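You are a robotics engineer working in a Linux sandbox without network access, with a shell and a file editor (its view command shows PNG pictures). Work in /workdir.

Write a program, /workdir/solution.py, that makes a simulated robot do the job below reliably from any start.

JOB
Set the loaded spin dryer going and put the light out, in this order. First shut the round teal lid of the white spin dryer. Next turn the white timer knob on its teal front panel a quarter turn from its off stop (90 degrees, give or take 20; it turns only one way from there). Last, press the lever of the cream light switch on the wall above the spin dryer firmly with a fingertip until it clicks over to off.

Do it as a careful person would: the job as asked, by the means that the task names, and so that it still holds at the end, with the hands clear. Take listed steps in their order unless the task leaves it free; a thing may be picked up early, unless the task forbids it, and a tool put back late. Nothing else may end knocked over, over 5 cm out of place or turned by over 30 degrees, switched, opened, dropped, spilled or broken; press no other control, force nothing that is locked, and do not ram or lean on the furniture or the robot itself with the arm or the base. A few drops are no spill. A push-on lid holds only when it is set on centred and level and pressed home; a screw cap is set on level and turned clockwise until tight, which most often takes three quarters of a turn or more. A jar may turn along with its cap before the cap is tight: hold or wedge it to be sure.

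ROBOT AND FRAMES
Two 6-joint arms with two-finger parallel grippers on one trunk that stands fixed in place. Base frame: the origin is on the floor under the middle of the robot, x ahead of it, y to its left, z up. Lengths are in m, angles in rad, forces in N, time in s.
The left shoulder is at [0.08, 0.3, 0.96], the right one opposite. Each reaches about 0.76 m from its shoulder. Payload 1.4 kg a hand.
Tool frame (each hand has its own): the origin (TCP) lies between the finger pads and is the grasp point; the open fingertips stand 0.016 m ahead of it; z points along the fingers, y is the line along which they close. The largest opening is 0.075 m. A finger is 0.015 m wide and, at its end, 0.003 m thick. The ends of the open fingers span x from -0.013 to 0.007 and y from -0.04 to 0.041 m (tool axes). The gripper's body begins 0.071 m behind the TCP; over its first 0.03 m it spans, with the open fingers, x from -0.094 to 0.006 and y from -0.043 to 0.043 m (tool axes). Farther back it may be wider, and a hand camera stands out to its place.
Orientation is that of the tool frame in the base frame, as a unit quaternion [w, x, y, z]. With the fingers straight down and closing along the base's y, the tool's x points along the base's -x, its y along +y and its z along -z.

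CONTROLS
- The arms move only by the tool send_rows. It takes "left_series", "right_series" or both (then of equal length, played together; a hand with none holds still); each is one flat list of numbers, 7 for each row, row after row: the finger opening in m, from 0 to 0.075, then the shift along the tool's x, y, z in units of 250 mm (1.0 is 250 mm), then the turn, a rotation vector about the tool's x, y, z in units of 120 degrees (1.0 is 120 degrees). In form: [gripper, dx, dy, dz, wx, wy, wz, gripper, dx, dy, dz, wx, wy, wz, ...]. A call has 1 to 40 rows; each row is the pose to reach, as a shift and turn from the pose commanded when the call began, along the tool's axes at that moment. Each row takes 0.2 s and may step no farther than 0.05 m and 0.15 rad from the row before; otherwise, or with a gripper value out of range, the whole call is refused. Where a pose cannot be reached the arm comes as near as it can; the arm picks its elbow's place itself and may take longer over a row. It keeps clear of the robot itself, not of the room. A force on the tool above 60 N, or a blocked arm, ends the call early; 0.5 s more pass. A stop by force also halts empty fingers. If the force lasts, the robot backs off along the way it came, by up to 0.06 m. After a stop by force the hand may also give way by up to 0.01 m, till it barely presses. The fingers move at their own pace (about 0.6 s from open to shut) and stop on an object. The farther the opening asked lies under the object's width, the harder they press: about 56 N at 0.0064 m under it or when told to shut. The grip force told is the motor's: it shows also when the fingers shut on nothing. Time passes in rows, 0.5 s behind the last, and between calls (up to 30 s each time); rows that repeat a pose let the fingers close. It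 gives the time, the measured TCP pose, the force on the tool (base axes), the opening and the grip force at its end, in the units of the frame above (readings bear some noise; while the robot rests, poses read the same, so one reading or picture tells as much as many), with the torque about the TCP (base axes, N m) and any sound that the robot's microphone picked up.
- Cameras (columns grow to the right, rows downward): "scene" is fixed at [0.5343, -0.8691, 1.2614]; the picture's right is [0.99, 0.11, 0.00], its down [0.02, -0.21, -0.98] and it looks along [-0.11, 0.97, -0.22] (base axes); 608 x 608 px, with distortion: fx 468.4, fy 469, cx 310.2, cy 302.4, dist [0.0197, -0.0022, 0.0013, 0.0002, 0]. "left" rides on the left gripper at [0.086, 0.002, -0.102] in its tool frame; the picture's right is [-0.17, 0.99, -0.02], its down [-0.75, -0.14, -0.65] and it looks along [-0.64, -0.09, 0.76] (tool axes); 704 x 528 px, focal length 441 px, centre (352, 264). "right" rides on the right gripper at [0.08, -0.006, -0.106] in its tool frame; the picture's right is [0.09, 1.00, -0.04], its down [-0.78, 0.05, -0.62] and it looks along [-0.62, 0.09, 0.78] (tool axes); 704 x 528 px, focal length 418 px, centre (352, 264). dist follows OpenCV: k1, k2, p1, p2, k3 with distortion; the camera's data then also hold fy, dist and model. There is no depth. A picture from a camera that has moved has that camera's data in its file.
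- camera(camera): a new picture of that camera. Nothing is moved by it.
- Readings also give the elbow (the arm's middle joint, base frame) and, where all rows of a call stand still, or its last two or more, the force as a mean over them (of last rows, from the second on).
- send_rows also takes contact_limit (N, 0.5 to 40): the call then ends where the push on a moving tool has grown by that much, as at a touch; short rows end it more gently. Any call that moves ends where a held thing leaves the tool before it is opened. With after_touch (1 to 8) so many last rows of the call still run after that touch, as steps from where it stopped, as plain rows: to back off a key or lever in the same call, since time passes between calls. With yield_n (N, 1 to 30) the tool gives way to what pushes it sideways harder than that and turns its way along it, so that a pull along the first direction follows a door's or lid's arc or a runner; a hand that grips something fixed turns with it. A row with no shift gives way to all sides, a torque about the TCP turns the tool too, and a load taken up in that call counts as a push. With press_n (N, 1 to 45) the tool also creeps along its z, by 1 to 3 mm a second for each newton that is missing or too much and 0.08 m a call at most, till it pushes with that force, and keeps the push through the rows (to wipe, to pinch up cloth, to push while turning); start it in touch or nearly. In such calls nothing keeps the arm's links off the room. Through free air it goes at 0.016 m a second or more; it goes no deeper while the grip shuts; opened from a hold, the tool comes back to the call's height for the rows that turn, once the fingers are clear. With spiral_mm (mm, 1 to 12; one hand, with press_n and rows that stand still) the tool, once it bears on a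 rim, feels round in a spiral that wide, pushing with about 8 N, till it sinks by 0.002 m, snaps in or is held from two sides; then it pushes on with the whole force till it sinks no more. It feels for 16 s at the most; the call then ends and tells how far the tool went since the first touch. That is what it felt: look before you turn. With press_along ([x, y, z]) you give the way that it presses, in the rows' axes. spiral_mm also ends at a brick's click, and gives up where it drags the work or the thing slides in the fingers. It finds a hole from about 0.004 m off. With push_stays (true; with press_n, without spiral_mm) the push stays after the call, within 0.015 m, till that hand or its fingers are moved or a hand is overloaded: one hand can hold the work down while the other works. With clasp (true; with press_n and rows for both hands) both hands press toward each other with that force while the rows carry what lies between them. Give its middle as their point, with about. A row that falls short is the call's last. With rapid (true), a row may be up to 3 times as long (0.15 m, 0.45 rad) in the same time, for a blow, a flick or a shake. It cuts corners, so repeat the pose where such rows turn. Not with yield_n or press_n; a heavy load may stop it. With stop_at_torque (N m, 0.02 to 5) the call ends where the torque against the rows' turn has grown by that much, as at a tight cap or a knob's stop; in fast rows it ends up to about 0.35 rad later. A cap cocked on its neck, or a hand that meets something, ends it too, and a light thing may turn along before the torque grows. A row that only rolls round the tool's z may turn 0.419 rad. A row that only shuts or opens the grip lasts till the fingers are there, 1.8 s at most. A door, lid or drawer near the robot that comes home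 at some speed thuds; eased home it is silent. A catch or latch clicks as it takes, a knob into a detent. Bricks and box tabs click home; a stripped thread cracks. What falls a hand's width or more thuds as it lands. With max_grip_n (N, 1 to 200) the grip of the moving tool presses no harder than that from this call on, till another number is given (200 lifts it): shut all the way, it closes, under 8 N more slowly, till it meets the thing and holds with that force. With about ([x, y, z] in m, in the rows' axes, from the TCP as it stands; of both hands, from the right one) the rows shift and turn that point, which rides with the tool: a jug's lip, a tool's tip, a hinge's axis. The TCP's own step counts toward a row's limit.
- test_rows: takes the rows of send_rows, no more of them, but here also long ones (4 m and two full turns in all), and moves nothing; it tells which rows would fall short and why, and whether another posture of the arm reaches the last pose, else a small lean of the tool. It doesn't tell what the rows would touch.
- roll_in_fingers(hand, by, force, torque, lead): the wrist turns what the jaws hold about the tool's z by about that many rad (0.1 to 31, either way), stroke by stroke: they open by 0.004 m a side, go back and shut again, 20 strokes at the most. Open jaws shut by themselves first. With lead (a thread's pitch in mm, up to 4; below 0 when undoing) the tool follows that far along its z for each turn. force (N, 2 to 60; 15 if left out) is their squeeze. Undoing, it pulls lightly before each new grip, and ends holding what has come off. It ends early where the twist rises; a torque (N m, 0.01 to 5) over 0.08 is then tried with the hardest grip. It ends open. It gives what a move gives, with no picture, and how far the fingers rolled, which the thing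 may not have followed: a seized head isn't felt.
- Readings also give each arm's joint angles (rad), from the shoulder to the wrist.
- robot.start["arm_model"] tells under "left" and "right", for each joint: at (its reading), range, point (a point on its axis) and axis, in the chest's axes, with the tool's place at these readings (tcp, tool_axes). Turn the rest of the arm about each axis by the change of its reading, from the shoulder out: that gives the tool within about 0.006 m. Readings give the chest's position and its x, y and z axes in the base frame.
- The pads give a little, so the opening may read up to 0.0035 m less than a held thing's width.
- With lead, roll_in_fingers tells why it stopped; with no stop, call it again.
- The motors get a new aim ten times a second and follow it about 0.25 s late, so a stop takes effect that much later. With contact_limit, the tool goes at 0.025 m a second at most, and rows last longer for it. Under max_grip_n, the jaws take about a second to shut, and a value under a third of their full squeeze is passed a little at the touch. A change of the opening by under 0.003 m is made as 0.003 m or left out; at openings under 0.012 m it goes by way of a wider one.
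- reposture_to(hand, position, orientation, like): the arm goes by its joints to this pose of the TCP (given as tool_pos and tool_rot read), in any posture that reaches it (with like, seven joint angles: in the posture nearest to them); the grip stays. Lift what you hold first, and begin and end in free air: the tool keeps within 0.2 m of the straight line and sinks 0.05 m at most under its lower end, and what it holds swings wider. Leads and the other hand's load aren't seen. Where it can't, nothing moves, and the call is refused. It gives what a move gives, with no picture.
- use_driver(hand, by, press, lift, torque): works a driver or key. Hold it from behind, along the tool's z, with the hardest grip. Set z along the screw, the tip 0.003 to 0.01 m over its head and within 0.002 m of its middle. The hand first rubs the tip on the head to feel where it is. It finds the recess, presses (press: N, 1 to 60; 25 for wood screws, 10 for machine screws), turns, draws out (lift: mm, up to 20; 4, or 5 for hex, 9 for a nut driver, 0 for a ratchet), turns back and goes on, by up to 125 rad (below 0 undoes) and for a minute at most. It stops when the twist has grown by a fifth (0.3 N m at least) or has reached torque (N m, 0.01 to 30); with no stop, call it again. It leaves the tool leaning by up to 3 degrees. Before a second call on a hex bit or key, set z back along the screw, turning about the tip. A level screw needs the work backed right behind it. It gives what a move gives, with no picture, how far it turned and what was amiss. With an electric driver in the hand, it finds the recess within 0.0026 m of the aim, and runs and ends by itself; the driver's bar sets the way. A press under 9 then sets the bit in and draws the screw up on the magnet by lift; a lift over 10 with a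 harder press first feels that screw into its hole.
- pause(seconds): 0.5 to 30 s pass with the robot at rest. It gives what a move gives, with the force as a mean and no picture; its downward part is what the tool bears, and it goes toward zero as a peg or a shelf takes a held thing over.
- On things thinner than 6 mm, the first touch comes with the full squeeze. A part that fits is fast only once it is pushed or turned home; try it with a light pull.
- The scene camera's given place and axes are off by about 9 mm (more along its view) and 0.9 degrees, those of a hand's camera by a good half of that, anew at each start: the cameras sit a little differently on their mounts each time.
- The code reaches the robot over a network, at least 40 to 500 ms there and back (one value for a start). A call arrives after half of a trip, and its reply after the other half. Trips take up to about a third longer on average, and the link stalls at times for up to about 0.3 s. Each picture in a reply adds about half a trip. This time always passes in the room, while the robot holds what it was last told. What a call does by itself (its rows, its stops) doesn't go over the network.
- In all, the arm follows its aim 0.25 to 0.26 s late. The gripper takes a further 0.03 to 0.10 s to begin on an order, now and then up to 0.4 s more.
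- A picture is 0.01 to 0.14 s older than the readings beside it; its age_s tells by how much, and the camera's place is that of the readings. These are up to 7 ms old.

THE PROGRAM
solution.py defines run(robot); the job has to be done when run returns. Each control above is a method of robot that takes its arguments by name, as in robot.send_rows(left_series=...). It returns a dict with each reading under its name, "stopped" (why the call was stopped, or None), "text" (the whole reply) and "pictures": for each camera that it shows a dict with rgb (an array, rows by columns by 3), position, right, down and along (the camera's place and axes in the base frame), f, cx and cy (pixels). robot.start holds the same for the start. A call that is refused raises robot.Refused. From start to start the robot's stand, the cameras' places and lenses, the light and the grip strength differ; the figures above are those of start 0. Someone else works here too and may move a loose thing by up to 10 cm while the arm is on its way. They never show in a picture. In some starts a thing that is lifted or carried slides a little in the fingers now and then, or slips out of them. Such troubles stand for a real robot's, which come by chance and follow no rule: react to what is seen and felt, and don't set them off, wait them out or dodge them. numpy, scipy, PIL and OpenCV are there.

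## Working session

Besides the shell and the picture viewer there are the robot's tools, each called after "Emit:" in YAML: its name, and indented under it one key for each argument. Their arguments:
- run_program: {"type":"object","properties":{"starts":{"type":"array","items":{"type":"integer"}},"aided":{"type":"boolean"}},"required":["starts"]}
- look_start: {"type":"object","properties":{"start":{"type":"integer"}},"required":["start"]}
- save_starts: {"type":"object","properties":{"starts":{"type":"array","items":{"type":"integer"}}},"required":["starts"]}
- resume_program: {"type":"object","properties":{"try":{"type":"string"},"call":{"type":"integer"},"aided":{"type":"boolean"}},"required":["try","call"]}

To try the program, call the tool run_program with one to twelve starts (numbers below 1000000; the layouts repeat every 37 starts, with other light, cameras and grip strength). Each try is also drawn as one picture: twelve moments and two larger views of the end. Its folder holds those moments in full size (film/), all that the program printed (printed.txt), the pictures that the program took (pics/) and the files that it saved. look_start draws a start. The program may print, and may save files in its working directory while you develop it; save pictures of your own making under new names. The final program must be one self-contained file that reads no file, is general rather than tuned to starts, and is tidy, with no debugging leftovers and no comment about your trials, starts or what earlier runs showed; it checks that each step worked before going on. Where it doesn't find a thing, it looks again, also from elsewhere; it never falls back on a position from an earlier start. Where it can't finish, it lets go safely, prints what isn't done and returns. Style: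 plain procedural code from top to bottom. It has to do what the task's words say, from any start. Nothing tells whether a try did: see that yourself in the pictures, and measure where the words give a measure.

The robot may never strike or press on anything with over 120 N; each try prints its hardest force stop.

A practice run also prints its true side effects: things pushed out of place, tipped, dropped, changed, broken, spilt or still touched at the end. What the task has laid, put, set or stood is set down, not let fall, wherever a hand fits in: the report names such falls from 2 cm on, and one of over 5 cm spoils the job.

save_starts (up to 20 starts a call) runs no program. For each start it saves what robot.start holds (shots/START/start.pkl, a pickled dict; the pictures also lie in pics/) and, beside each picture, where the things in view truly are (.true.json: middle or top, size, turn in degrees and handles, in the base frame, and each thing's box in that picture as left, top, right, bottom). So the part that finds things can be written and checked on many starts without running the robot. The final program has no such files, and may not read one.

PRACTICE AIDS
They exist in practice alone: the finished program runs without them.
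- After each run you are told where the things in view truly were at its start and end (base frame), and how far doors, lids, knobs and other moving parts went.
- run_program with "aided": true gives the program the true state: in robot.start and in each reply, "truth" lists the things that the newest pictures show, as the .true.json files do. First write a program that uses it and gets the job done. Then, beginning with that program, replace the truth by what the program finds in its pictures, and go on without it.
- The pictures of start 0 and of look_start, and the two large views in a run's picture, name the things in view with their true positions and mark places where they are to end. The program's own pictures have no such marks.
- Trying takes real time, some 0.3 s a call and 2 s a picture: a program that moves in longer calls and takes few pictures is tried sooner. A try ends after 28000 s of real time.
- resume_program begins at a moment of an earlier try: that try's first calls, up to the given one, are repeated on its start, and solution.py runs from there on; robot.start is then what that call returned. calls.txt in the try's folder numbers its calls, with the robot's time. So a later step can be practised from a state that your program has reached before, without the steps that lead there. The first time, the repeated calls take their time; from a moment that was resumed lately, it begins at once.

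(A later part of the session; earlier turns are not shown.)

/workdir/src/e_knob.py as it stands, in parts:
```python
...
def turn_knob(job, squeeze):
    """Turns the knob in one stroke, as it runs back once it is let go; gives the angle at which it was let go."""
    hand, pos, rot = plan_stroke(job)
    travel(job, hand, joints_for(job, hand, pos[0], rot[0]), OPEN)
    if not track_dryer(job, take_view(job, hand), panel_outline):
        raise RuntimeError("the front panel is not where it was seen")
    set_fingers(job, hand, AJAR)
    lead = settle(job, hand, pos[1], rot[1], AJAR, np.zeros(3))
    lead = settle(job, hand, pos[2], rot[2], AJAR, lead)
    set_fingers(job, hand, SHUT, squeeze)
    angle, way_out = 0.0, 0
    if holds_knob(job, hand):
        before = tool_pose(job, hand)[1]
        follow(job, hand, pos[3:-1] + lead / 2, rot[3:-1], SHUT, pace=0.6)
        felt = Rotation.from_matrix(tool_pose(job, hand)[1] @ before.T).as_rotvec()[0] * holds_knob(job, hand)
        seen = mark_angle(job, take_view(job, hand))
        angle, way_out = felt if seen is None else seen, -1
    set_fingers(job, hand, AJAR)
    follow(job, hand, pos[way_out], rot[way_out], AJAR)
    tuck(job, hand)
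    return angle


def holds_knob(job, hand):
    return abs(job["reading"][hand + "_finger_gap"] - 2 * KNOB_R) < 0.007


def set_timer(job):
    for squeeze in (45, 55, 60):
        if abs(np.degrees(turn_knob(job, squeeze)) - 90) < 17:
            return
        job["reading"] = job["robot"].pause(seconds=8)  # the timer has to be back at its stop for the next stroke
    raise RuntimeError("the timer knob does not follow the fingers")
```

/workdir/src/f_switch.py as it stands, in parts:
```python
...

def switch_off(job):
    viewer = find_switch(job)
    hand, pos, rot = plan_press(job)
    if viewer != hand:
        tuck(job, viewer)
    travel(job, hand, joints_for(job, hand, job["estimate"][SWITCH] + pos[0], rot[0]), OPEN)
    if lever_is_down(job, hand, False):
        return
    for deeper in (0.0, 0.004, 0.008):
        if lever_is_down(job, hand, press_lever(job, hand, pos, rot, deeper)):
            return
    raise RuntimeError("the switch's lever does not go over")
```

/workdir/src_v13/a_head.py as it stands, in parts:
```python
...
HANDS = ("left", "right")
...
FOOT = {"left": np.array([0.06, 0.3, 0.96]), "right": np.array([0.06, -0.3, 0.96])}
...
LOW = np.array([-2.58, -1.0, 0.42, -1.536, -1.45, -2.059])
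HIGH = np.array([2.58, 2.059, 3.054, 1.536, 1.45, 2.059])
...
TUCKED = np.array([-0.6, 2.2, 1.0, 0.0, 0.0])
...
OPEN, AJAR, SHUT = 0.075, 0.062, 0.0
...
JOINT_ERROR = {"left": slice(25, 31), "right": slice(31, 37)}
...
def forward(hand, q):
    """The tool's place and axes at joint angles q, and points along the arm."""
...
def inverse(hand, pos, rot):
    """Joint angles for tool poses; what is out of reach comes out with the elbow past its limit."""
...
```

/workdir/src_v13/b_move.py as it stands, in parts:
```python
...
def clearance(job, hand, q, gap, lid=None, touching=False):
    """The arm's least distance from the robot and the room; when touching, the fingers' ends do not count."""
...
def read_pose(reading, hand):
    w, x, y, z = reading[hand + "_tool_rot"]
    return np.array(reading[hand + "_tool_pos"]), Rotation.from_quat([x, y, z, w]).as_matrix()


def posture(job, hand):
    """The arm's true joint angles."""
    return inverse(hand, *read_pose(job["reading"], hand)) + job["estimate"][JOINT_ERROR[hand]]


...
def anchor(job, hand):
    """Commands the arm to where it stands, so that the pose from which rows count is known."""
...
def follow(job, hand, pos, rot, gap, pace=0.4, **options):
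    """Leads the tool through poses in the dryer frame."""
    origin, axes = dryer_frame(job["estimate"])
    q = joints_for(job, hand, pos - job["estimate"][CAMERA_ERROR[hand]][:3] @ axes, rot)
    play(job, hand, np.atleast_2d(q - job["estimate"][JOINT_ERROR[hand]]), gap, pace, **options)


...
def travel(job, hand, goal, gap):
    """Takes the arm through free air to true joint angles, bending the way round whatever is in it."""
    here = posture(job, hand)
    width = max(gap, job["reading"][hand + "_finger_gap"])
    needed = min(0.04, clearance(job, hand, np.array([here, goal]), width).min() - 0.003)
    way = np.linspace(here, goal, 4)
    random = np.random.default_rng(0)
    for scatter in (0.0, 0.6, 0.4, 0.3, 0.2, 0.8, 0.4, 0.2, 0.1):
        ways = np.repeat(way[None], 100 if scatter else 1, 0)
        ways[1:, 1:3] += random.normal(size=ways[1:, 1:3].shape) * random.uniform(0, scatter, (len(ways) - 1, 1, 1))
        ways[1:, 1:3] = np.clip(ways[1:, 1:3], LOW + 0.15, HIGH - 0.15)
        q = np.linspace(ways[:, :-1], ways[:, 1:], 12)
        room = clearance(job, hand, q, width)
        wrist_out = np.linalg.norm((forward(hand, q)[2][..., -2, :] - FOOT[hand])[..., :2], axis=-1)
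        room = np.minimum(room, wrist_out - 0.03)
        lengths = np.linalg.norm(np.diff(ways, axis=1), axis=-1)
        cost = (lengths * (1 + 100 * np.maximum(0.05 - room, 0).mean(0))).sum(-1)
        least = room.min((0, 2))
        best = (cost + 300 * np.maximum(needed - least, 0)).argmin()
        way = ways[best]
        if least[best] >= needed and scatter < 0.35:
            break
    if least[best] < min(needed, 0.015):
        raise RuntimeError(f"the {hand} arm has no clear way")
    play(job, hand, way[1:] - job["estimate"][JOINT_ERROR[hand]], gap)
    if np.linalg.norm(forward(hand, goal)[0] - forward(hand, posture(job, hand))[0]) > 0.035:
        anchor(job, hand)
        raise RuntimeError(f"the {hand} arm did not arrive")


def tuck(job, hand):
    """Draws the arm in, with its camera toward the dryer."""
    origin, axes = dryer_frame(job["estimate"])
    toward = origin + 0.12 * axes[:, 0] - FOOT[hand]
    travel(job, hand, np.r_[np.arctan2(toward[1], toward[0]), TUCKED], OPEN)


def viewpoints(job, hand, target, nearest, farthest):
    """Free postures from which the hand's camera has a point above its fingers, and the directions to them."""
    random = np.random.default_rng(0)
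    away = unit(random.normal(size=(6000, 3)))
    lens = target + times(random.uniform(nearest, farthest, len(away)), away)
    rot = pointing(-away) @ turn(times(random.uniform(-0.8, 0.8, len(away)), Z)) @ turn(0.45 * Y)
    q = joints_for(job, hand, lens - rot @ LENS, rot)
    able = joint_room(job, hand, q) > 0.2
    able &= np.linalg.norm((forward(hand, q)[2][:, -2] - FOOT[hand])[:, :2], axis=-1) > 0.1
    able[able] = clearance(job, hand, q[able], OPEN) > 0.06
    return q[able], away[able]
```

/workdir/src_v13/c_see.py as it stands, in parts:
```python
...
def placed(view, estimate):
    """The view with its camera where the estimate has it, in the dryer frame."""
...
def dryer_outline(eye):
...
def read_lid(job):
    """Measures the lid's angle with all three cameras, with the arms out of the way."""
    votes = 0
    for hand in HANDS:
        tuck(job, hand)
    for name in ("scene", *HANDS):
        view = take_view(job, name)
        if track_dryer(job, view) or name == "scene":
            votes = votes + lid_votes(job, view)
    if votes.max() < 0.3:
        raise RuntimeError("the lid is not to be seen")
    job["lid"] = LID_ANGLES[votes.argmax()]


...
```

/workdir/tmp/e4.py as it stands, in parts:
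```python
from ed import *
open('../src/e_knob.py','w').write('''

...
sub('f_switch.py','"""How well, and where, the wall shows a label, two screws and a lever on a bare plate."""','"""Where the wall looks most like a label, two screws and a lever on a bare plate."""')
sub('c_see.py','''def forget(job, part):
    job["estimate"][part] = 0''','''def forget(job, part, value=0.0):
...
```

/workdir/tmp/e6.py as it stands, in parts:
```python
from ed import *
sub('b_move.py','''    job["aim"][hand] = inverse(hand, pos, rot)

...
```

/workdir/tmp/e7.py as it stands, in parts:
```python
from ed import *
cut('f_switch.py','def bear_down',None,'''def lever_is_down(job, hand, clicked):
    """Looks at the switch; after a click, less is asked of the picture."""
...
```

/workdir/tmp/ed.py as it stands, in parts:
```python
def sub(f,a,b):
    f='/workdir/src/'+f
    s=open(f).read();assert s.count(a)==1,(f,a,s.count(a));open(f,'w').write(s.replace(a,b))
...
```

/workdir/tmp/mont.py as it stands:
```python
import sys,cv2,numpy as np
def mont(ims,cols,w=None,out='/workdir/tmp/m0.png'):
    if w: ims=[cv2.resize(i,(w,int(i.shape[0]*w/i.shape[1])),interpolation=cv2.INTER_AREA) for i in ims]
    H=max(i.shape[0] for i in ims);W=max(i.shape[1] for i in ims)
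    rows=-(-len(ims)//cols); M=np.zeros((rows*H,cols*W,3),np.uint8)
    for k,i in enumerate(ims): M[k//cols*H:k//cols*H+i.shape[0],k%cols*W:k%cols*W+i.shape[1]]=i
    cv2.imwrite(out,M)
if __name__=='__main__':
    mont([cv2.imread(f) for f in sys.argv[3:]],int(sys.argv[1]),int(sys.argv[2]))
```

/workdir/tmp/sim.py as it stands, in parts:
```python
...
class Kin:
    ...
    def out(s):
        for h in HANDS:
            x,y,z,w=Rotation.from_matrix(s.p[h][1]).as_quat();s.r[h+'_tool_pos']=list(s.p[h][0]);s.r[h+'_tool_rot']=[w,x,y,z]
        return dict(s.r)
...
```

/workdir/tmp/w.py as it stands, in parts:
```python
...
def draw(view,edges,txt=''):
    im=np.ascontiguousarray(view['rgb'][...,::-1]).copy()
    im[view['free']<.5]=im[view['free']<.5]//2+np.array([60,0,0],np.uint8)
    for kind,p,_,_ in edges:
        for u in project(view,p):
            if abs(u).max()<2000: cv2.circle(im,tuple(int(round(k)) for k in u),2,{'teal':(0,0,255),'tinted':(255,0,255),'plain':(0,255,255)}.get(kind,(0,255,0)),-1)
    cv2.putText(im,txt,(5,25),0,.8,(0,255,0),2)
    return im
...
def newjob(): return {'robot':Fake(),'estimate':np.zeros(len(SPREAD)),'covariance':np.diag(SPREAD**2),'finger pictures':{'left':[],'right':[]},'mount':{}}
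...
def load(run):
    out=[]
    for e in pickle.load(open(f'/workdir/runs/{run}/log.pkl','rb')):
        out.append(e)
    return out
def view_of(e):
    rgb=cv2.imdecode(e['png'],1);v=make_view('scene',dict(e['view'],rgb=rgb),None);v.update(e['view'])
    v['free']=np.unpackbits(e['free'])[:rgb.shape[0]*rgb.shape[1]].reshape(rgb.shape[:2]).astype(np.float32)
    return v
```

```bash
cd /workdir; tail -32 runs/014_start33/trace.txt | cut -c1-220; tail -12 runs/014_start33/calls.txt | cut -c1-200; echo; grep -n "MARK" -A8 runs/011_start24/trace.txt | cut -c1-200
```

```text
    l t 209.5 at [-0.002  0.102  0.269] lag [0. 2. 1.] F [-2.  9. -2.] g 0.0746   
  view 32 left
  fit True 114 0.81 jump [-2.  6. -2.] [-0.  0. -0.] dryer [ 0.437 -0.09   0.677  0.669] sw [0. 0. 0.]
    l t 214.3 at [0.009 0.345 0.327] lag [ 1. -3.  3.] F [-0. -4.  4.] g 0.0746   
    r t 217.6 at [-0.153 -0.111  0.184] lag [ 1. -0.  3.] F [-1. -0.  4.] g 0.0746   
  view 33 right
  fit True 112 0.98 jump [ 0.  0. -2.] [10. -0.  1.] dryer [ 0.432 -0.091  0.68   0.664] sw [0. 0. 0.]
    r t 224.0 at [-0.019 -0.133  0.296] lag [-1. -0.  3.] F [ 5. -3.  3.] g 0.0746   
  view 34 right
  fit True 92 0.72 jump [ 1.  0. -0.] [-4.  3.  7.] dryer [ 0.431 -0.092  0.68   0.663] sw [0. 0. 0.]
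    r t 229.1 at [-0.222  0.04   0.324] lag [-1. -0.  1.] F [ 2. -0.  4.] g 0.0746   
  choose right z [ 0.723 -0.079 -0.686] x [-0.675 -0.289 -0.679] joint 0.08 room 0.008
    r t 233.2 at [-0.07   0.003  0.053] lag [ 3. -2.  4.] F [ 0. -1.  3.] g 0.0746   
  view 35 right
  fit True 73 0.89 jump [ 1. -1.  0.] [-1. -4.  5.] dryer [ 0.429 -0.092  0.678  0.662] sw [0. 0. 0.]
    r t 236.8 at [-0.069 -0.001  0.056] lag [ 2. -1.  3.] F [ 1. -1.  3.] g 0.0617   
    r t 238.6 at [-0.048  0.001  0.023] lag [-1. -1.  2.] F [-1.  0.  6.] g 0.0617   
    r t 239.5 at [-0.046  0.002  0.021] lag [-1. -1.  2.] F [-0. -1.  3.] g 0.0617   
    r t 240.9 at [-0.023 -0.     0.001] lag [-1. -1.  2.] F [0. 1. 2.] g 0.0617   
    r t 242.8 at [-0.022  0.001  0.002] lag [-0.  0.  2.] F [-1. -0.  2.] g 0.0396   
    r t 248.4 at [-0.024 -0.005 -0.002] lag [-1. -4. -1.] F [-6. -1.  1.] g 0.0382   
  view 36 right
  fit True 50 0.94 jump [ 1.  0. -0.] [ 6. -1.  5.] dryer [ 0.427 -0.094  0.679  0.662] sw [0. 0. 0.]
MARK 85.9
    r t 251.8 at [-0.019 -0.003  0.   ] lag [-1. -5. -2.] F [ 0. -0. -0.] g 0.0622   
    r t 254.4 at [-0.065 -0.026  0.012] lag [-2.  1. -4.] F [ 2.  0. -4.] g 0.0622   
    r t 259.6 at [-0.239  0.063  0.3  ] lag [-31.  34. -23.] F [1. 2. 4.] g 0.075   
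Trouble: the right arm did not arrive.
    r t 262.1 at [-0.239  0.064  0.298] lag [-1.  0. -3.] F [-1.  0. -3.] g 0.062   
    r t 264.1 at [-0.275  0.074  0.342] lag [ 0. -0. -4.] F [ 1. -2. -3.] g 0.062   
    r t 267.0 at [-0.211  0.04   0.329] lag [-0.  1.  3.] F [1. 3. 2.] g 0.075   
Not done: turning the timer, putting the light out.
145 240.9 s send_rows
146 242.8 s send_rows
147 248.4 s send_rows
148 249.6 s pause
149 249.9 s camera
150 251.8 s send_rows
151 254.4 s send_rows
152 259.6 s send_rows
153 260.6 s reposture_to
154 262.1 s send_rows
155 264.1 s send_rows
156 267.0 s send_rows
```

View /workdir/runs/014_start33/film.png

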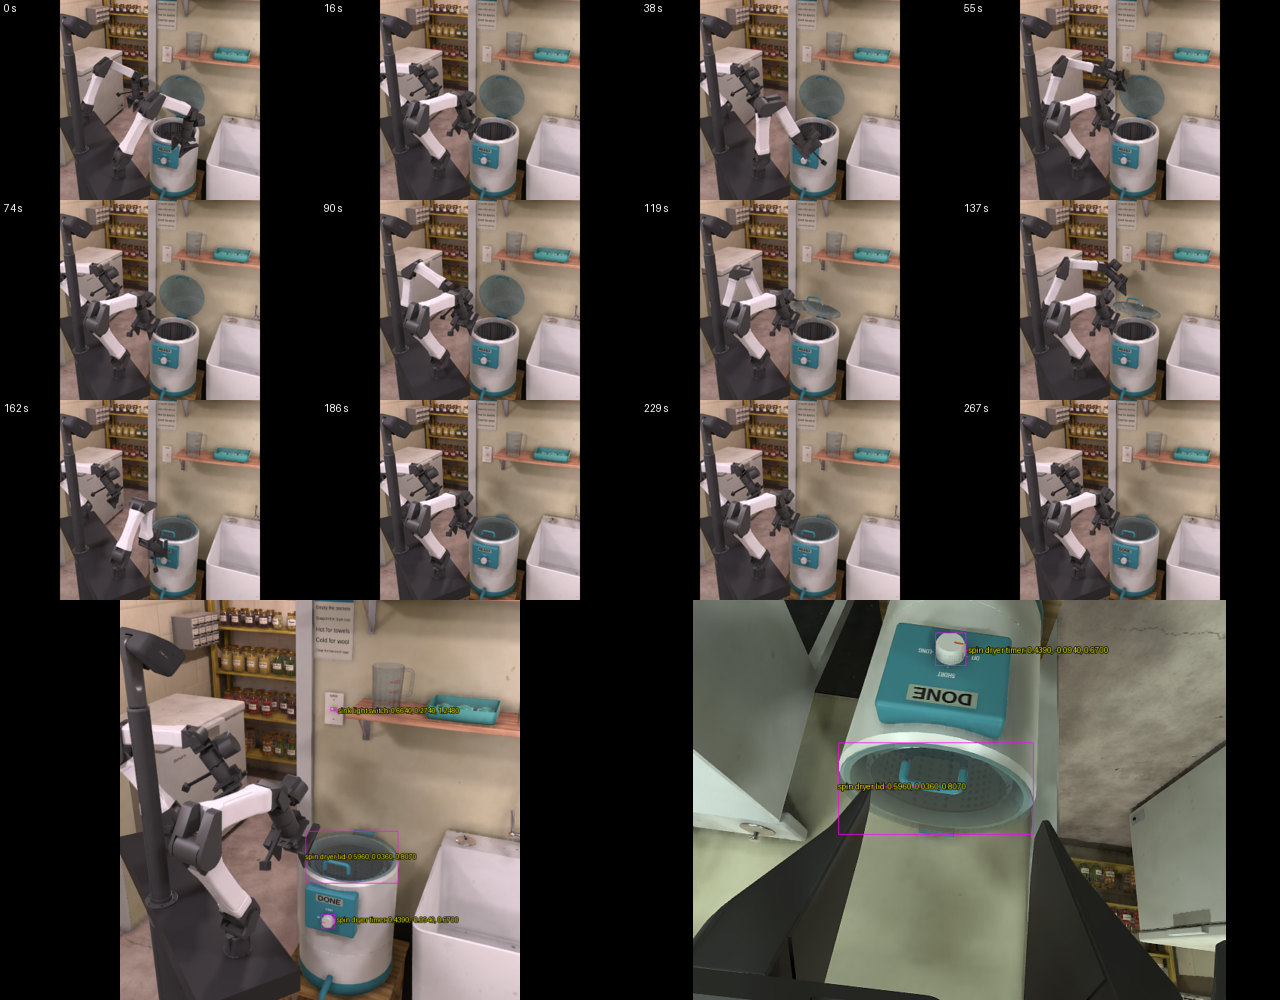

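```bash
cd /workdir/tmp; cat > v13.py <<'E'
exec(open('w.py').read())
M=pickle.load(open('../runs/014_start33/mov.pkl','rb'))
L=load('014_start33')
for m in M[-6:]:
    h=m[0];print(m[2]['time_s'],'aim',m[1],'is',inverse(h,*read_pose(m[2],h)),m[2][h+'_joint angles'],m[2]['stopped'])
e=L[-1]['after'];print(e[JOINT_ERROR['right']])
job=newjob();job.update(estimate=e,reading=M[-5][2],aim={'right':M[-5][1]},lid=0.02)
def play(job,hand,aims,gap,**k):
    print(aims)
    q=np.concatenate([np.linspace(a,b,6) for a,b in zip([job['aim'][hand],*aims],aims)])
    p,r,arm=forward(hand,q)
    for i in range(len(q)): print(q[i],p[i],arm[i,-2]-FOOT[hand],'%.3f'%clearance(job,hand,q[i]+e[JOINT_ERROR[hand]],OPEN))
    raise SystemExit
tuck(job,'right')
E
python3 v13.py
```

```text
251.8 aim [ 0.1123  1.4089  2.0047 -1.4814  1.0844  0.9424] is [ 0.1026  1.4129  2.0115 -1.5291  1.096   0.8131] [0.103, 1.414, 0.0, 2.011, -1.529, 0.475, 0.815] None
254.4 aim [-0.0293  1.2034  2.1298 -0.9851  1.1484  0.5939] is [-0.0241  1.2223  2.1663 -1.1193  1.1347  0.5157] [-0.023, 1.223, 0.0, 2.168, -1.124, 0.44, 0.518] None
259.6 aim [ 0.5735 -0.5845  2.1888  0.8765 -0.0112 -0.0507] is [ 0.9564 -0.8004  2.3978  0.8347 -0.3414  0.1485] [0.953, -0.801, 0.0, 2.398, 0.833, 1.909, 0.147] None
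262.1 aim [ 0.9564 -0.8004  2.3978  0.8347 -0.3414  0.1485] is [ 0.956  -0.7967  2.4036  0.8336 -0.337   0.146 ] [0.955, -0.798, 0.0, 2.403, 0.833, 1.908, 0.147] None
264.1 aim [ 1.1852 -0.8299  2.1968  1.1486 -0.4578  0.3572] is [ 1.1761 -0.831   2.2102  1.1383 -0.4488  0.3455] [1.176, -0.833, 0.0, 2.211, 1.136, 2.019, 0.346] None
267.0 aim [ 0.5735 -0.5845  2.1888  0.8765 -0.0112 -0.0507] is [ 0.5784 -0.5915  2.1824  0.8808 -0.0159 -0.0472] [0.579, -0.592, 0.0, 2.183, 0.88, 1.588, -0.047] None
[-0.0293 -0.0155  0.0112  0.1235  0.0112  0.0507]
[[ 0.077   1.0938  2.4365 -1.0509  0.9915  0.2845]
 [ 0.1602  0.1683  2.1732  0.5512  0.6294 -0.3203]
 [ 0.5735 -0.5845  2.1888  0.8765 -0.0112 -0.0507]]
[-0.0293  1.2034  2.1298 -0.9851  1.1484  0.5939] [ 0.403  -0.148   0.6928] [ 0.2785 -0.0082 -0.1572] 0.041
[-0.008   1.1815  2.1912 -0.9983  1.1171  0.532 ] [ 0.3886 -0.1432  0.6902] [ 0.2665 -0.0021 -0.1521] 0.047
[ 0.0132  1.1595  2.2525 -1.0114  1.0857  0.4701] [ 0.3737 -0.1393  0.688 ] [ 0.2543  0.0034 -0.1466] 0.053
[ 0.0345  1.1376  2.3138 -1.0246  1.0543  0.4083] [ 0.3585 -0.1362  0.6861] [ 0.2419  0.0083 -0.1409] 0.061
[ 0.0557  1.1157  2.3752 -1.0377  1.0229  0.3464] [ 0.3429 -0.1341  0.6847] [ 0.2293  0.0128 -0.1348] 0.071
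[ 0.077   1.0938  2.4365 -1.0509  0.9915  0.2845] [ 0.327  -0.1329  0.6836] [ 0.2165  0.0167 -0.1283] 0.070
[ 0.077   1.0938  2.4365 -1.0509  0.9915  0.2845] [ 0.327  -0.1329  0.6836] [ 0.2165  0.0167 -0.1283] 0.070
[ 0.0936  0.9087  2.3839 -0.7305  0.9191  0.1635] [ 0.3529 -0.1352  0.7056] [ 0.2496  0.0234 -0.089 ] 0.062
[ 0.1103  0.7236  2.3312 -0.41    0.8467  0.0426] [ 0.3685 -0.1391  0.7372] [ 0.2741  0.0303 -0.0411] 0.058
[ 0.1269  0.5385  2.2785 -0.0896  0.7742 -0.0784] [ 0.3718 -0.1453  0.7769] [0.2881 0.0367 0.0135] 0.062
[ 0.1435  0.3534  2.2259  0.2308  0.7018 -0.1994] [ 0.3616 -0.1545  0.8228] [0.2898 0.0419 0.0723] 0.057
[ 0.1602  0.1683  2.1732  0.5512  0.6294 -0.3203] [ 0.3371 -0.1673  0.8722] [0.2782 0.0449 0.1326] 0.062
[ 0.1602  0.1683  2.1732  0.5512  0.6294 -0.3203] [ 0.3371 -0.1673  0.8722] [0.2782 0.0449 0.1326] 0.062
[ 0.2428  0.0177  2.1763  0.6163  0.5013 -0.2664] [ 0.3265 -0.162   0.9025] [0.2511 0.0622 0.1696] 0.078
[ 0.3255 -0.1329  2.1794  0.6813  0.3732 -0.2125] [ 0.3128 -0.1597  0.9326] [0.2183 0.0737 0.2027] 0.077
[ 0.4082 -0.2834  2.1826  0.7464  0.2451 -0.1586] [ 0.2965 -0.1611  0.9619] [0.1813 0.0784 0.2312] 0.068
[ 0.4909 -0.434   2.1857  0.8114  0.1169 -0.1047] [ 0.2782 -0.1665  0.9896] [0.1419 0.0758 0.2544] 0.061
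[ 0.5735 -0.5845  2.1888  0.8765 -0.0112 -0.0507] [ 0.2589 -0.1764  1.0151] [0.1019 0.0658 0.2719] 0.054
```

```bash
cd /workdir/tmp; cat > v14.py <<'E'
exec(open('w.py').read())
import sys
np.set_printoptions(precision=3)
def err(m):
    h=m[0];p,R=read_pose(m[2],h);pa,Ra,_=forward(h,m[1])
    return (p-pa)*1000,np.degrees(Rotation.from_matrix(Ra.T@R).as_rotvec())
for r in sys.argv[1:]:
    M=pickle.load(open(r+'/mov.pkl','rb'))
    K=[m for m in M if 'turn_knob' in m[4]][-6:]
    if len(sys.argv)==2:
        for m in K: print(m[2]['time_s'],m[1],inverse(m[0],*read_pose(m[2],m[0])),*[x.round(1) for x in err(m)],m[2][m[0]+'_moment'])
    else: print(r[8:],K[2][0][0],'room %.2f'%np.minimum(K[2][1]-LOW,HIGH-K[2][1]).min(),*['%s %2.0f |'%(err(m)[1].round().astype(int),np.linalg.norm(err(m)[0])) for m in K[1:]])
E
python3 v14.py ../runs/014_start33; python3 v14.py ../runs/01[234]_*
```

```text
240.9 [ 0.571  1.034  2.434 -1.422  0.006 -0.412] [ 0.57   1.027  2.44  -1.42   0.005 -0.416] [ 0.  -1.4  1.6] [ 0.2  0.1 -0.2] [-0.12, 0.09, -0.01]
242.8 [ 0.571  1.034  2.434 -1.422  0.006 -0.412] [ 0.573  1.025  2.439 -1.418  0.002 -0.412] [-0.2 -0.1  1.9] [ 0.1  0.1 -0. ] [-0.03, -0.02, -0.02]
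248.4 [ 0.112  1.409  2.005 -1.481  1.084  0.942] [ 0.104  1.411  2.012 -1.527  1.095  0.817] [ 1.7 -4.1 -1.3] [-0.9 -0.6 -8.9] [0.76, -1.37, 0.0]
251.8 [ 0.112  1.409  2.005 -1.481  1.084  0.942] [ 0.103  1.413  2.011 -1.529  1.096  0.813] [ 1.8 -4.6 -1.6] [-1.  -0.6 -9.2] [-0.02, -0.04, 0.01]
254.4 [-0.029  1.203  2.13  -0.985  1.148  0.594] [-0.024  1.222  2.166 -1.119  1.135  0.516] [-2.  -0.1 -4.4] [-0.4 -1.7 -8.7] [-0.07, -0.02, -0.03]
259.6 [ 0.574 -0.585  2.189  0.877 -0.011 -0.051] [ 0.956 -0.8    2.398  0.835 -0.341  0.148] [-45.4   7.9 -23. ] [ 4.6 -5.9 -4.8] [-0.04, 0.05, 0.02]
012_start39 r room 0.23 [0 0 0]  2 | [ 0  1 -1]  3 | [ 0  0 -1]  3 | [0 0 1]  8 | [0 0 0]  3 |
012_start43 l room 0.34 [ 0 -1  0]  2 | [0 0 0]  6 | [0 0 0]  7 | [1 1 0]  8 | [0 0 0]  1 |
012_start47 r room 0.14 [0 0 0]  1 | [ -3   0 -11]  2 | [-1  0  0]  4 | [-1  0  1]  6 | [0 0 0]  4 |
012_start52 r room 0.11 [1 0 0]  5 | [-3 -1 -8]  2 | [-1  0  0]  2 | [-1  0  1]  4 | [0 0 0]  3 |
012_start58 r room 0.07 [0 0 0]  2 | [-1  0 -9]  5 | [-1  0 -1]  2 | [-1  0  1]  6 | [0 0 0]  1 |
012_start61 r room 0.32 [0 0 0]  1 | [ 0  0 -3]  1 | [0 0 0]  0 | [0 0 1]  7 | [ 0 -1  1]  4 |
012_start69 l room 0.29 [0 0 0]  2 | [ 0  0 -1]  1 | [ 0  0 -1]  1 | [1 0 0]  8 | [0 0 0]  1 |
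012_start72 r room 0.33 [0 0 0]  2 | [ 0  0 -3]  2 | [ 0  0 -1]  3 | [0 0 1]  7 | [ 0 -1  1]  4 |
013_start111 r room 0.27 [0 0 0]  2 | [ 0  0 -1]  1 | [0 0 0]  3 | [0 0 0]  6 | [0 0 0]  3 |
013_start112 r room 0.23 [0 0 0]  3 | [ 0  0 -1]  2 | [ 0  0 -1]  3 | [0 0 0]  7 | [ 0 -1  1]  4 |
013_start114 r room 0.27 [0 0 0]  3 | [ 1  0 -2]  2 | [0 0 0]  3 | [0 0 0]  7 | [ 0 -1  0]  3 |
013_start115 l room 0.29 [0 0 0]  2 | [0 0 1]  3 | [0 1 1]  3 | [0 1 0]  7 | [0 0 1]  1 |
013_start116 r room 0.35 [0 0 0]  2 | [-1  0 -8]  1 | [0 1 0]  3 | [0 0 1]  6 | [ 0 -1  0]  5 |
013_start118 r room 0.38 [0 0 0]  3 | [ 1  0 -2]  1 | [ 0  0 -1]  1 | [0 0 0]  6 | [ 0 -1  0]  4 |
013_start119 r room 0.25 [0 0 0]  4 | [ 0  0 -2]  1 | [ 0  0 -1]  2 | [0 0 0]  7 | [ 0 -1  0]  3 |
013_start120 r room 0.22 [0 0 0]  3 | [ 0  0 -1]  2 | [ 0  0 -2]  2 | [0 0 0]  6 | [ 0 -1  0]  4 |
013_start122 r room 0.39 [0 0 0]  2 | [ 0  0 -2]  2 | [ 0  0 -2]  2 | [0 0 0]  6 | [ 0 -1  1]  4 |
013_start123 r room 0.25 [0 0 0]  3 | [ 0  0 -2]  3 | [ 0  0 -1]  2 | [0 0 0]  5 | [ 0 -1  1]  4 |
013_start124 r room 0.21 [0 0 0]  3 | [-1  0 -6]  1 | [ 0  0 -1]  2 | [0 0 1]  6 | [0 0 1]  6 |
013_start125 r room 0.21 [0 0 0]  4 | [ 0  0 -2]  3 | [0 0 0]  2 | [0 0 1]  7 | [0 0 1]  4 |
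014_start12 r room 0.25 [0 0 0]  3 | [ 0  0 -2]  2 | [0 0 0]  3 | [0 0 1]  7 | [0 0 1]  3 |
014_start20 r room 0.30 [0 0 0]  2 | [ -2   1 -13]  1 | [ 0  0 -1]  2 | [0 0 0]  6 | [0 0 0]  4 |
014_start25 r room 0.27 [0 0 0]  4 | [ 0  0 -1]  2 | [ 0  0 -1]  2 | [0 0 1]  6 | [0 0 0]  3 |
014_start28 r room 0.22 [0 0 0]  3 | [ 0  0 -1]  2 | [ 0  0 -1]  3 | [0 0 1]  5 | [0 0 1]  5 |
014_start3 r room 0.23 [0 0 0]  3 | [ 1  0 -2]  2 | [0 0 0]  2 | [0 0 1]  6 | [ 0 -1  0]  5 |
014_start33 r room 0.05 [0 0 0]  2 | [-1 -1 -9]  5 | [-1 -1 -9]  5 | [ 0 -2 -9]  5 | [ 5 -6 -5] 51 |
```

```bash
cd /workdir/tmp; cat v12.py; cat mont.py; cat > v15.py <<'E'
exec(open('w.py').read())
D=[]
for r in sorted(glob.glob('../runs/01[234]_*')):
    M=pickle.load(open(r+'/mov.pkl','rb'))
    last={}
    for m in M:
        h=m[0]
        if 'travel' in m[4] and h in last:
            D.append((abs(inverse(h,*read_pose(last[h][2],h))-last[h][1]).max(),r[8:],last[h][4][-3:]))
        last[h]=m
D.sort(key=lambda d:-d[0]);print(len(D),np.percentile([d[0] for d in D],[50,90,99]))
for d in D[:12]: print('%.3f'%d[0],*d[1:])
ims=[]
for r,ks in (('014_start12',[5,12,15,17,18,37]),('014_start25',[2,5]),('014_start33',[30])):
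    L=load(r)
    for k in ks:
        e=L[k];v=placed(view_of(e),L[k+1]['after'] if 'after' in L[k+1] else e['estimate'])
        ims.append(draw(v,dryer_outline(v['position']),'%s %d %s %d %.2f'%(r[9:],k,v['name'],*e['fit'][1:])))
ims=[cv2.resize(i,(528,396)) for i in ims]
cv2.imwrite('m15.png',np.vstack([np.hstack(ims[i:i+3]) for i in (0,3,6)]))
E
python3 v15.py
```

```text
exec(open('w.py').read())
ims=[]
for r in ('013_start111','013_start120','013_start125','013_start112','013_start123'):
    for k,e in enumerate(load(r)):
        if 'fit' in e and e['fit'][2]<(.81 if 'find_dryer' in e['where'] else .74) and ('read_lid' not in e['where'] or not e['fit'][0]):
            v=view_of(e);sw='switch_off' in e['where'];P=(at_switch if sw else placed)(v,e['after'])
            ims.append(draw(P,(switch_outline if sw else dryer_outline)(P['position']),'%s %d %s %d %.2f'%(r[9:],k,e['where'][-1][:8],*e['fit'][1:])))
mont(ims,4,480)
for r in ('013_start118','013_start119','012_start58','012_start47'):
    M=[m for m in pickle.load(open(f'../runs/{r}/mov.pkl','rb')) if 'turn_knob' in m[4] and m[2][m[0]+'_finger_gap']<.05];E=[e for e in load(r) if 'turn_knob' in e['where']][0]['after']
    A=[tool_pose(dict(estimate=E,reading=m[2]),m[0]) for m in M]
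    print(r,np.degrees(Rotation.from_matrix(A[1][1]@A[0][1].T).as_rotvec()).round(1),[((p+R@PADS)*1000).round() for p,R in A],[np.degrees(inverse(m[0],*read_pose(m[2],m[0]))-m[1]).round(1) for m in M])
for e in load('011_start6')[-9:]:
    t=e['reading'].get('truth');T={x['name']:x.get('now') for x in (t['things'] if isinstance(t,dict) else t)};print(e['reading']['time_s'],T.get('spin dryer timer'),T.get('spin dryer basket'))
import sys,cv2,numpy as np
def mont(ims,cols,w=None,out='/workdir/tmp/m0.png'):
    if w: ims=[cv2.resize(i,(w,int(i.shape[0]*w/i.shape[1])),interpolation=cv2.INTER_AREA) for i in ims]
    H=max(i.shape[0] for i in ims);W=max(i.shape[1] for i in ims)
    rows=-(-len(ims)//cols); M=np.zeros((rows*H,cols*W,3),np.uint8)
    for k,i in enumerate(ims): M[k//cols*H:k//cols*H+i.shape[0],k%cols*W:k%cols*W+i.shape[1]]=i
    cv2.imwrite(out,M)
if __name__=='__main__':
    mont([cv2.imread(f) for f in sys.argv[3:]],int(sys.argv[1]),int(sys.argv[2]))
592 [0.0114 0.0185 0.0298]
0.134 014_start33 ['turn_knob', 'turn_knob', 'follow']
0.044 014_start25 ['get_bearings', 'survey', 'travel']
0.034 014_start20 ['switch_off', 'find_switch', 'travel']
0.034 013_start123 ['get_bearings', 'survey', 'travel']
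0.031 013_start124 ['switch_off', 'find_switch', 'travel']
0.030 013_start112 ['switch_off', 'find_switch', 'travel']
0.030 013_start122 ['get_bearings', 'survey', 'travel']
0.029 014_start25 ['get_bearings', 'survey', 'travel']
0.029 014_start3 ['switch_off', 'find_switch', 'travel']
0.026 013_start120 ['get_bearings', 'survey', 'travel']
0.026 012_start47 ['switch_off', 'find_switch', 'travel']
0.026 012_start47 ['switch_off', 'press_lever', 'set_fingers']
```

View /workdir/tmp/m15.png

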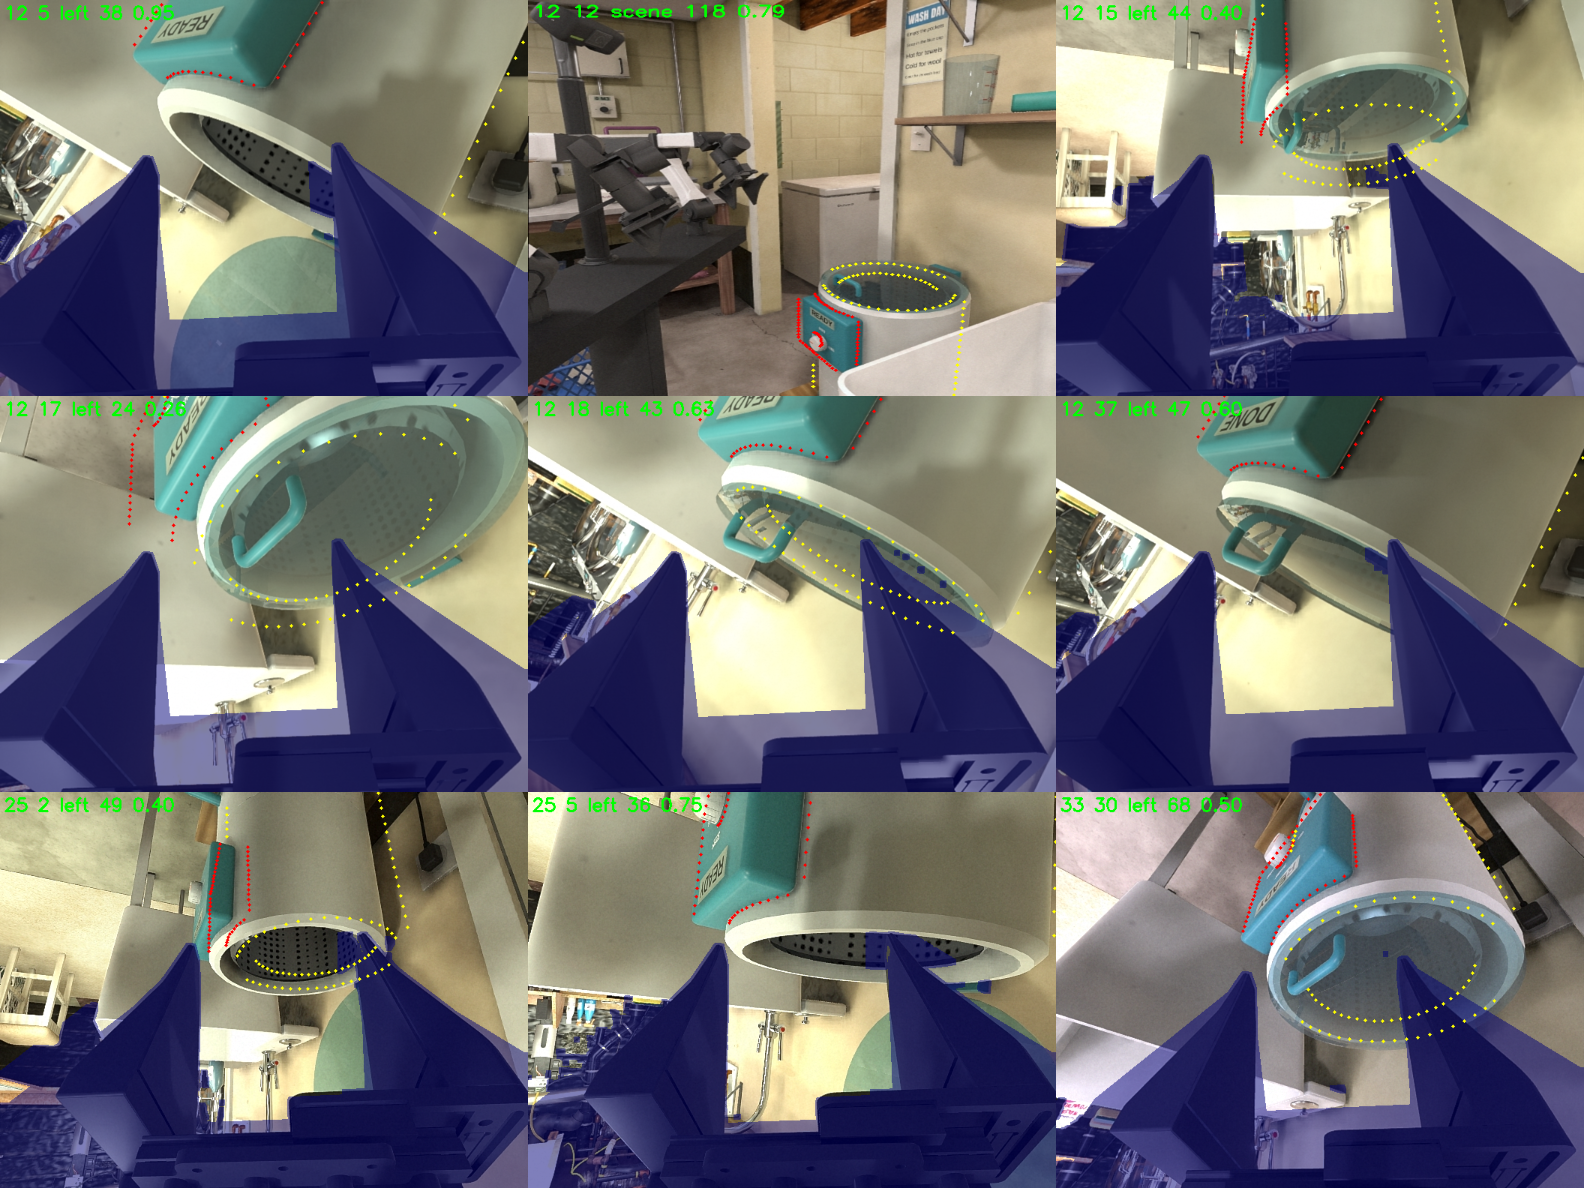

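```bash
cd /workdir/tmp; python3 - <<'E'
from ed import *
sub('b_move.py','''    here = posture(job, hand)
    width =''','''    if abs(inverse(hand, *read_pose(job["reading"], hand)) - job["aim"][hand]).max() > 0.05:
        anchor(job, hand)
    here = posture(job, hand)
    width =''')
sub('e_knob.py','''    follow(job, hand, pos[way_out], rot[way_out], AJAR)
    tuck(job, hand)
    return angle''','''    follow(job, hand, pos[way_out], rot[way_out], AJAR)
    return angle''')
sub('e_knob.py','(45, 55, 60)','(40, 50, 60)')
sub('e_knob.py','''            return
        job["reading"]''','''            return
        tuck_both(job)
        job["reading"]''')
sub('c_see.py','''    votes = 0
    for hand in HANDS:
        tuck(job, hand)
''','''    tuck_both(job)
    votes = 0
''')
sub('b_move.py','''

def viewpoints(''','''

def tuck_both(job):
    """Tucks the arms, beginning with the one that is farther out."""
    for hand in sorted(HANDS, key=lambda hand: -abs(posture(job, hand)[1:] - TUCKED).max()):
        tuck(job, hand)


def viewpoints(''')
sub('f_switch.py','''def switch_off(job):
''','''def switch_off(job):
    tuck_both(job)
''')
E
python3 sim.py 5 | cut -c1-200; cd ..; ./build.sh
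```

```text
 0 81 l 8,3 h-63 p-18 j0.48 c0.018 | l 0,2 h-90 p-52 j0.45 c0.021 | r11,4 h 16 p-25 j0.20 c0.018 k 0 | l 5,2 h-24 p  8 j0.25 c0.034 376 1.2s
 1 60 l 8,3 h-60 p-13 j0.53 c0.022 | l 0,2 h-90 p-52 j0.34 c0.021 | r 2,3 h 11 p-18 j0.23 c0.030 k 0 | l 5,2 h-32 p  8 j0.24 c0.026 371 1.3s
 2 66 l 8,3 h-61 p-14 j0.61 c0.022 | l 0,2 h-75 p-52 j0.34 c0.023 | r10,4 h  7 p-20 j0.19 c0.030 k 0 | l 5,2 h-32 p  8 j0.22 c0.026 374 0.9s
 3 40                          | l 0,2 h-75 p-51 j0.86 c0.021 | r11,4 h 13 p-26 j0.22 c0.018 k 0 | l 5,2 h-20 p  0 j0.25 c0.039 306 1.6s
 4 45                          | l 0,3 h-90 p-51 j0.69 c0.023 | l 1,4 h-18 p-33 j0.19 c0.029 k 0 | l 0,4 h  0 p  0 j0.56 c0.029 338 2.4s
 5 77 l 8,3 h-62 p-17 j0.43 c0.021 | l 0,2 h-90 p-52 j0.51 c0.021 | r 2,3 h 15 p-21 j0.21 c0.018 k11 | l 5,2 h-28 p  4 j0.22 c0.030 370 2.1s
 6 82 l 8,2 h-38 p-25 j0.19 c0.005 | l 6,2 h-75 p-52 j0.58 c0.023 | l 1,4 h-20 p-37 j0.19 c0.021 k 0 | l 0,4 h  0 p  0 j0.55 c0.029 435 3.0s
 7 40                          | l 0,2 h-90 p-51 j0.66 c0.020 | r 2,3 h 11 p-23 j0.18 c0.025 k 0 | l 5,2 h-28 p  0 j0.21 c0.030 306 1.6s
 8 76 l10,2 h-62 p-16 j0.26 c0.021 | l 0,2 h-90 p-52 j0.71 c0.021 | r 2,3 h  7 p-20 j0.21 c0.030 k 0 | l 5,2 h-12 p  3 j0.21 c0.046 391 1.7s
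 9 59 l10,2 h-60 p-13 j0.28 c0.022 | l 0,2 h-90 p-52 j0.79 c0.021 | r 2,3 h  7 p-20 j0.20 c0.030 k 0 | l 5,2 h-20 p  0 j0.26 c0.039 362 1.7s
10 41                          | l 0,2 h-75 p-51 j0.74 c0.021 | r 2,3 h 11 p-18 j0.16 c0.014 k11 | l 5,2 h-28 p  0 j0.29 c0.030 274 1.1s
11 55 l 8,3 h-60 p-11 j0.50 c0.022 | l 0,2 h-75 p-52 j0.38 c0.023 | r11,4 h 13 p-22 j0.24 c0.025 k 0 | l 5,2 h-28 p 12 j0.21 c0.030 366 1.3s
12 65 l10,2 h-61 p-14 j0.35 c0.022 | l 0,2 h-90 p-52 j0.50 c0.021 | r 2,3 h  4 p-25 j0.22 c0.025 k 0 | l 5,2 h-19 p  8 j0.21 c0.039 367 1.6s
13 91 l 8,3 h-55 p-13 j0.25 c0.010 | l 0,2 h-75 p-52 j0.29 c0.023 | r11,4 h 13 p-26 j0.18 c0.018 k 0 | l 5,2 h-36 p 12 j0.24 c0.021 387 0.8s
14 60 l 8,3 h-60 p-13 j0.45 c0.022 | l 0,2 h-75 p-52 j0.24 c0.023 | r 2,3 h 11 p-28 j0.23 c0.018 k 0 | l 5,2 h-36 p 16 j0.23 c0.020 380 1.5s
15 46                          | l 0,2 h-90 p-51 j0.51 c0.023 | r10,4 h 18 p-24 j0.12 c0.012 k11 | l 5,2 h-28 p  0 j0.21 c0.030 289 1.1s
16 61 l10,2 h-60 p-13 j0.47 c0.022 | l 0,2 h-90 p-52 j0.47 c0.021 | r11,4 h  9 p-19 j0.23 c0.030 k 0 | l 5,2 h-24 p  8 j0.25 c0.034 366 1.7s
17 71 l 8,3 h-62 p-15 j0.50 c0.022 | l 0,2 h-90 p-52 j0.85 c0.021 | r 2,3 h  9 p-15 j0.20 c0.027 k11 | l 5,2 h-16 p  0 j0.29 c0.043 353 1.3s
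18 80 l10,2 h-63 p-18 j0.42 c0.019 | l 0,2 h-90 p-52 j0.73 c0.021 | r11,4 h 17 p-19 j0.18 c0.018 k11 | l 5,2 h-28 p  0 j0.24 c0.030 365 1.5s
19 43                          | l 0,2 h-75 p-51 j0.76 c0.020 | r 2,3 h 12 p-31 j0.17 c0.011 k 0 | l 5,2 h-15 p  4 j0.26 c0.043 301 1.8s
20 70 l 8,3 h-62 p-15 j0.52 c0.022 | l 0,2 h-90 p-52 j0.21 c0.021 | r10,3 h 16 p-25 j0.14 c0.018 k 0 | l 5,2 h-28 p 12 j0.24 c0.030 380 1.1s
21 76 l10,2 h-62 p-17 j0.46 c0.021 | l 0,2 h-90 p-52 j0.92 c0.021 | r10,4 h 18 p-24 j0.16 c0.012 k11 | l 0,4 h-12 p  0 j0.25 c0.044 342 1.5s
22 43                          | l 0,2 h-90 p-51 j0.28 c0.024 | r 2,3 h  7 p-25 j0.20 c0.025 k 0 | l 5,2 h-28 p  4 j0.21 c0.030 314 1.3s
23 78 l10,2 h-63 p-17 j0.39 c0.020 | l 0,2 h-90 p-52 j0.50 c0.021 | r10,3 h 16 p-25 j0.19 c0.018 k 0 | l 5,2 h-19 p  8 j0.20 c0.039 378 1.6s
24 68 l 8,3 h-61 p-15 j0.40 c0.022 | l 0,2 h-90 p-52 j0.34 c0.021 | r 2,3 h  9 p-19 j0.21 c0.030 k 0 | l 5,2 h-32 p  8 j0.23 c0.026 375 1.3s
25 65 l10,2 h-61 p-14 j0.51 c0.022 | l 0,2 h-90 p-52 j0.22 c0.021 | r10,3 h 16 p-25 j0.19 c0.018 k 0 | l 5,2 h-28 p 12 j0.22 c0.030 370 1.5s
26 45                          | l 0,3 h-90 p-51 j0.70 c0.023 | l11,3 h-20 p-37 j0.19 c0.021 k 0 | l 0,4 h  0 p  0 j0.50 c0.029 352 2.9s
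27 57 l10,2 h-60 p-12 j0.34 c0.022 | l 0,2 h-90 p-52 j0.72 c0.021 | r 2,3 h 12 p-31 j0.12 c0.011 k 0 | l 5,2 h-28 p  0 j0.22 c0.030 352 1.8s
28 85 l 8,3 h-64 p-19 j0.46 c0.017 | l 0,2 h-90 p-52 j0.35 c0.021 | r11,4 h 13 p-22 j0.23 c0.025 k 0 | l 5,2 h-28 p  8 j0.23 c0.030 383 1.2s
29 75 l10,2 h-62 p-16 j0.51 c0.022 | l 0,2 h-90 p-52 j0.26 c0.021 | r 2,3 h  7 p-16 j0.22 c0.034 k 0 | l 5,2 h-28 p 12 j0.23 c0.030 378 1.8s
30 43                          | l 0,2 h-75 p-51 j0.33 c0.019 | r 2,3 h 11 p-23 j0.22 c0.025 k 0 | l 5,2 h-28 p 12 j0.26 c0.030 322 1.5s
31 58 l 8,3 h-60 p-12 j0.45 c0.022 | l 0,2 h-90 p-52 j0.25 c0.021 | r 2,3 h  8 p-28 j0.19 c0.018 k 0 | l 5,2 h-24 p 12 j0.24 c0.034 371 1.2s
32 82 l10,1 h-55 p-26 j0.07 c0.018 | l 6,2 h-90 p-52 j0.73 c0.021 | l11,3 h-20 p-37 j0.23 c0.021 k 0 | l 0,4 h  0 p  0 j0.53 c0.029 446 3.8s
33 62 l10,2 h-61 p-13 j0.33 c0.022 | l 0,2 h-90 p-52 j0.70 c0.021 | r10,3 h 16 p-25 j0.16 c0.014 k 5 | l 5,2 h-28 p  0 j0.21 c0.030 357 1.8s
34 81 l 8,3 h-63 p-18 j0.55 c0.018 | l 0,2 h-75 p-52 j0.40 c0.023 | r 2,3 h 11 p-18 j0.22 c0.027 k 5 | l 5,2 h-28 p 12 j0.26 c0.030 374 1.2s
35 68 l 8,3 h-61 p-15 j0.51 c0.022 | l 0,2 h-75 p-52 j0.38 c0.023 | r 2,3 h  9 p-15 j0.21 c0.034 k 0 | l 5,2 h-28 p 12 j0.20 c0.030 376 1.4s
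36 71 l 8,3 h-62 p-15 j0.48 c0.022 | l 0,2 h-90 p-52 j0.22 c0.021 | r 2,3 h  7 p-16 j0.21 c0.034 k 0 | l 5,2 h-24 p 12 j0.20 c0.034 384 1.4s
1133 solution.py
```

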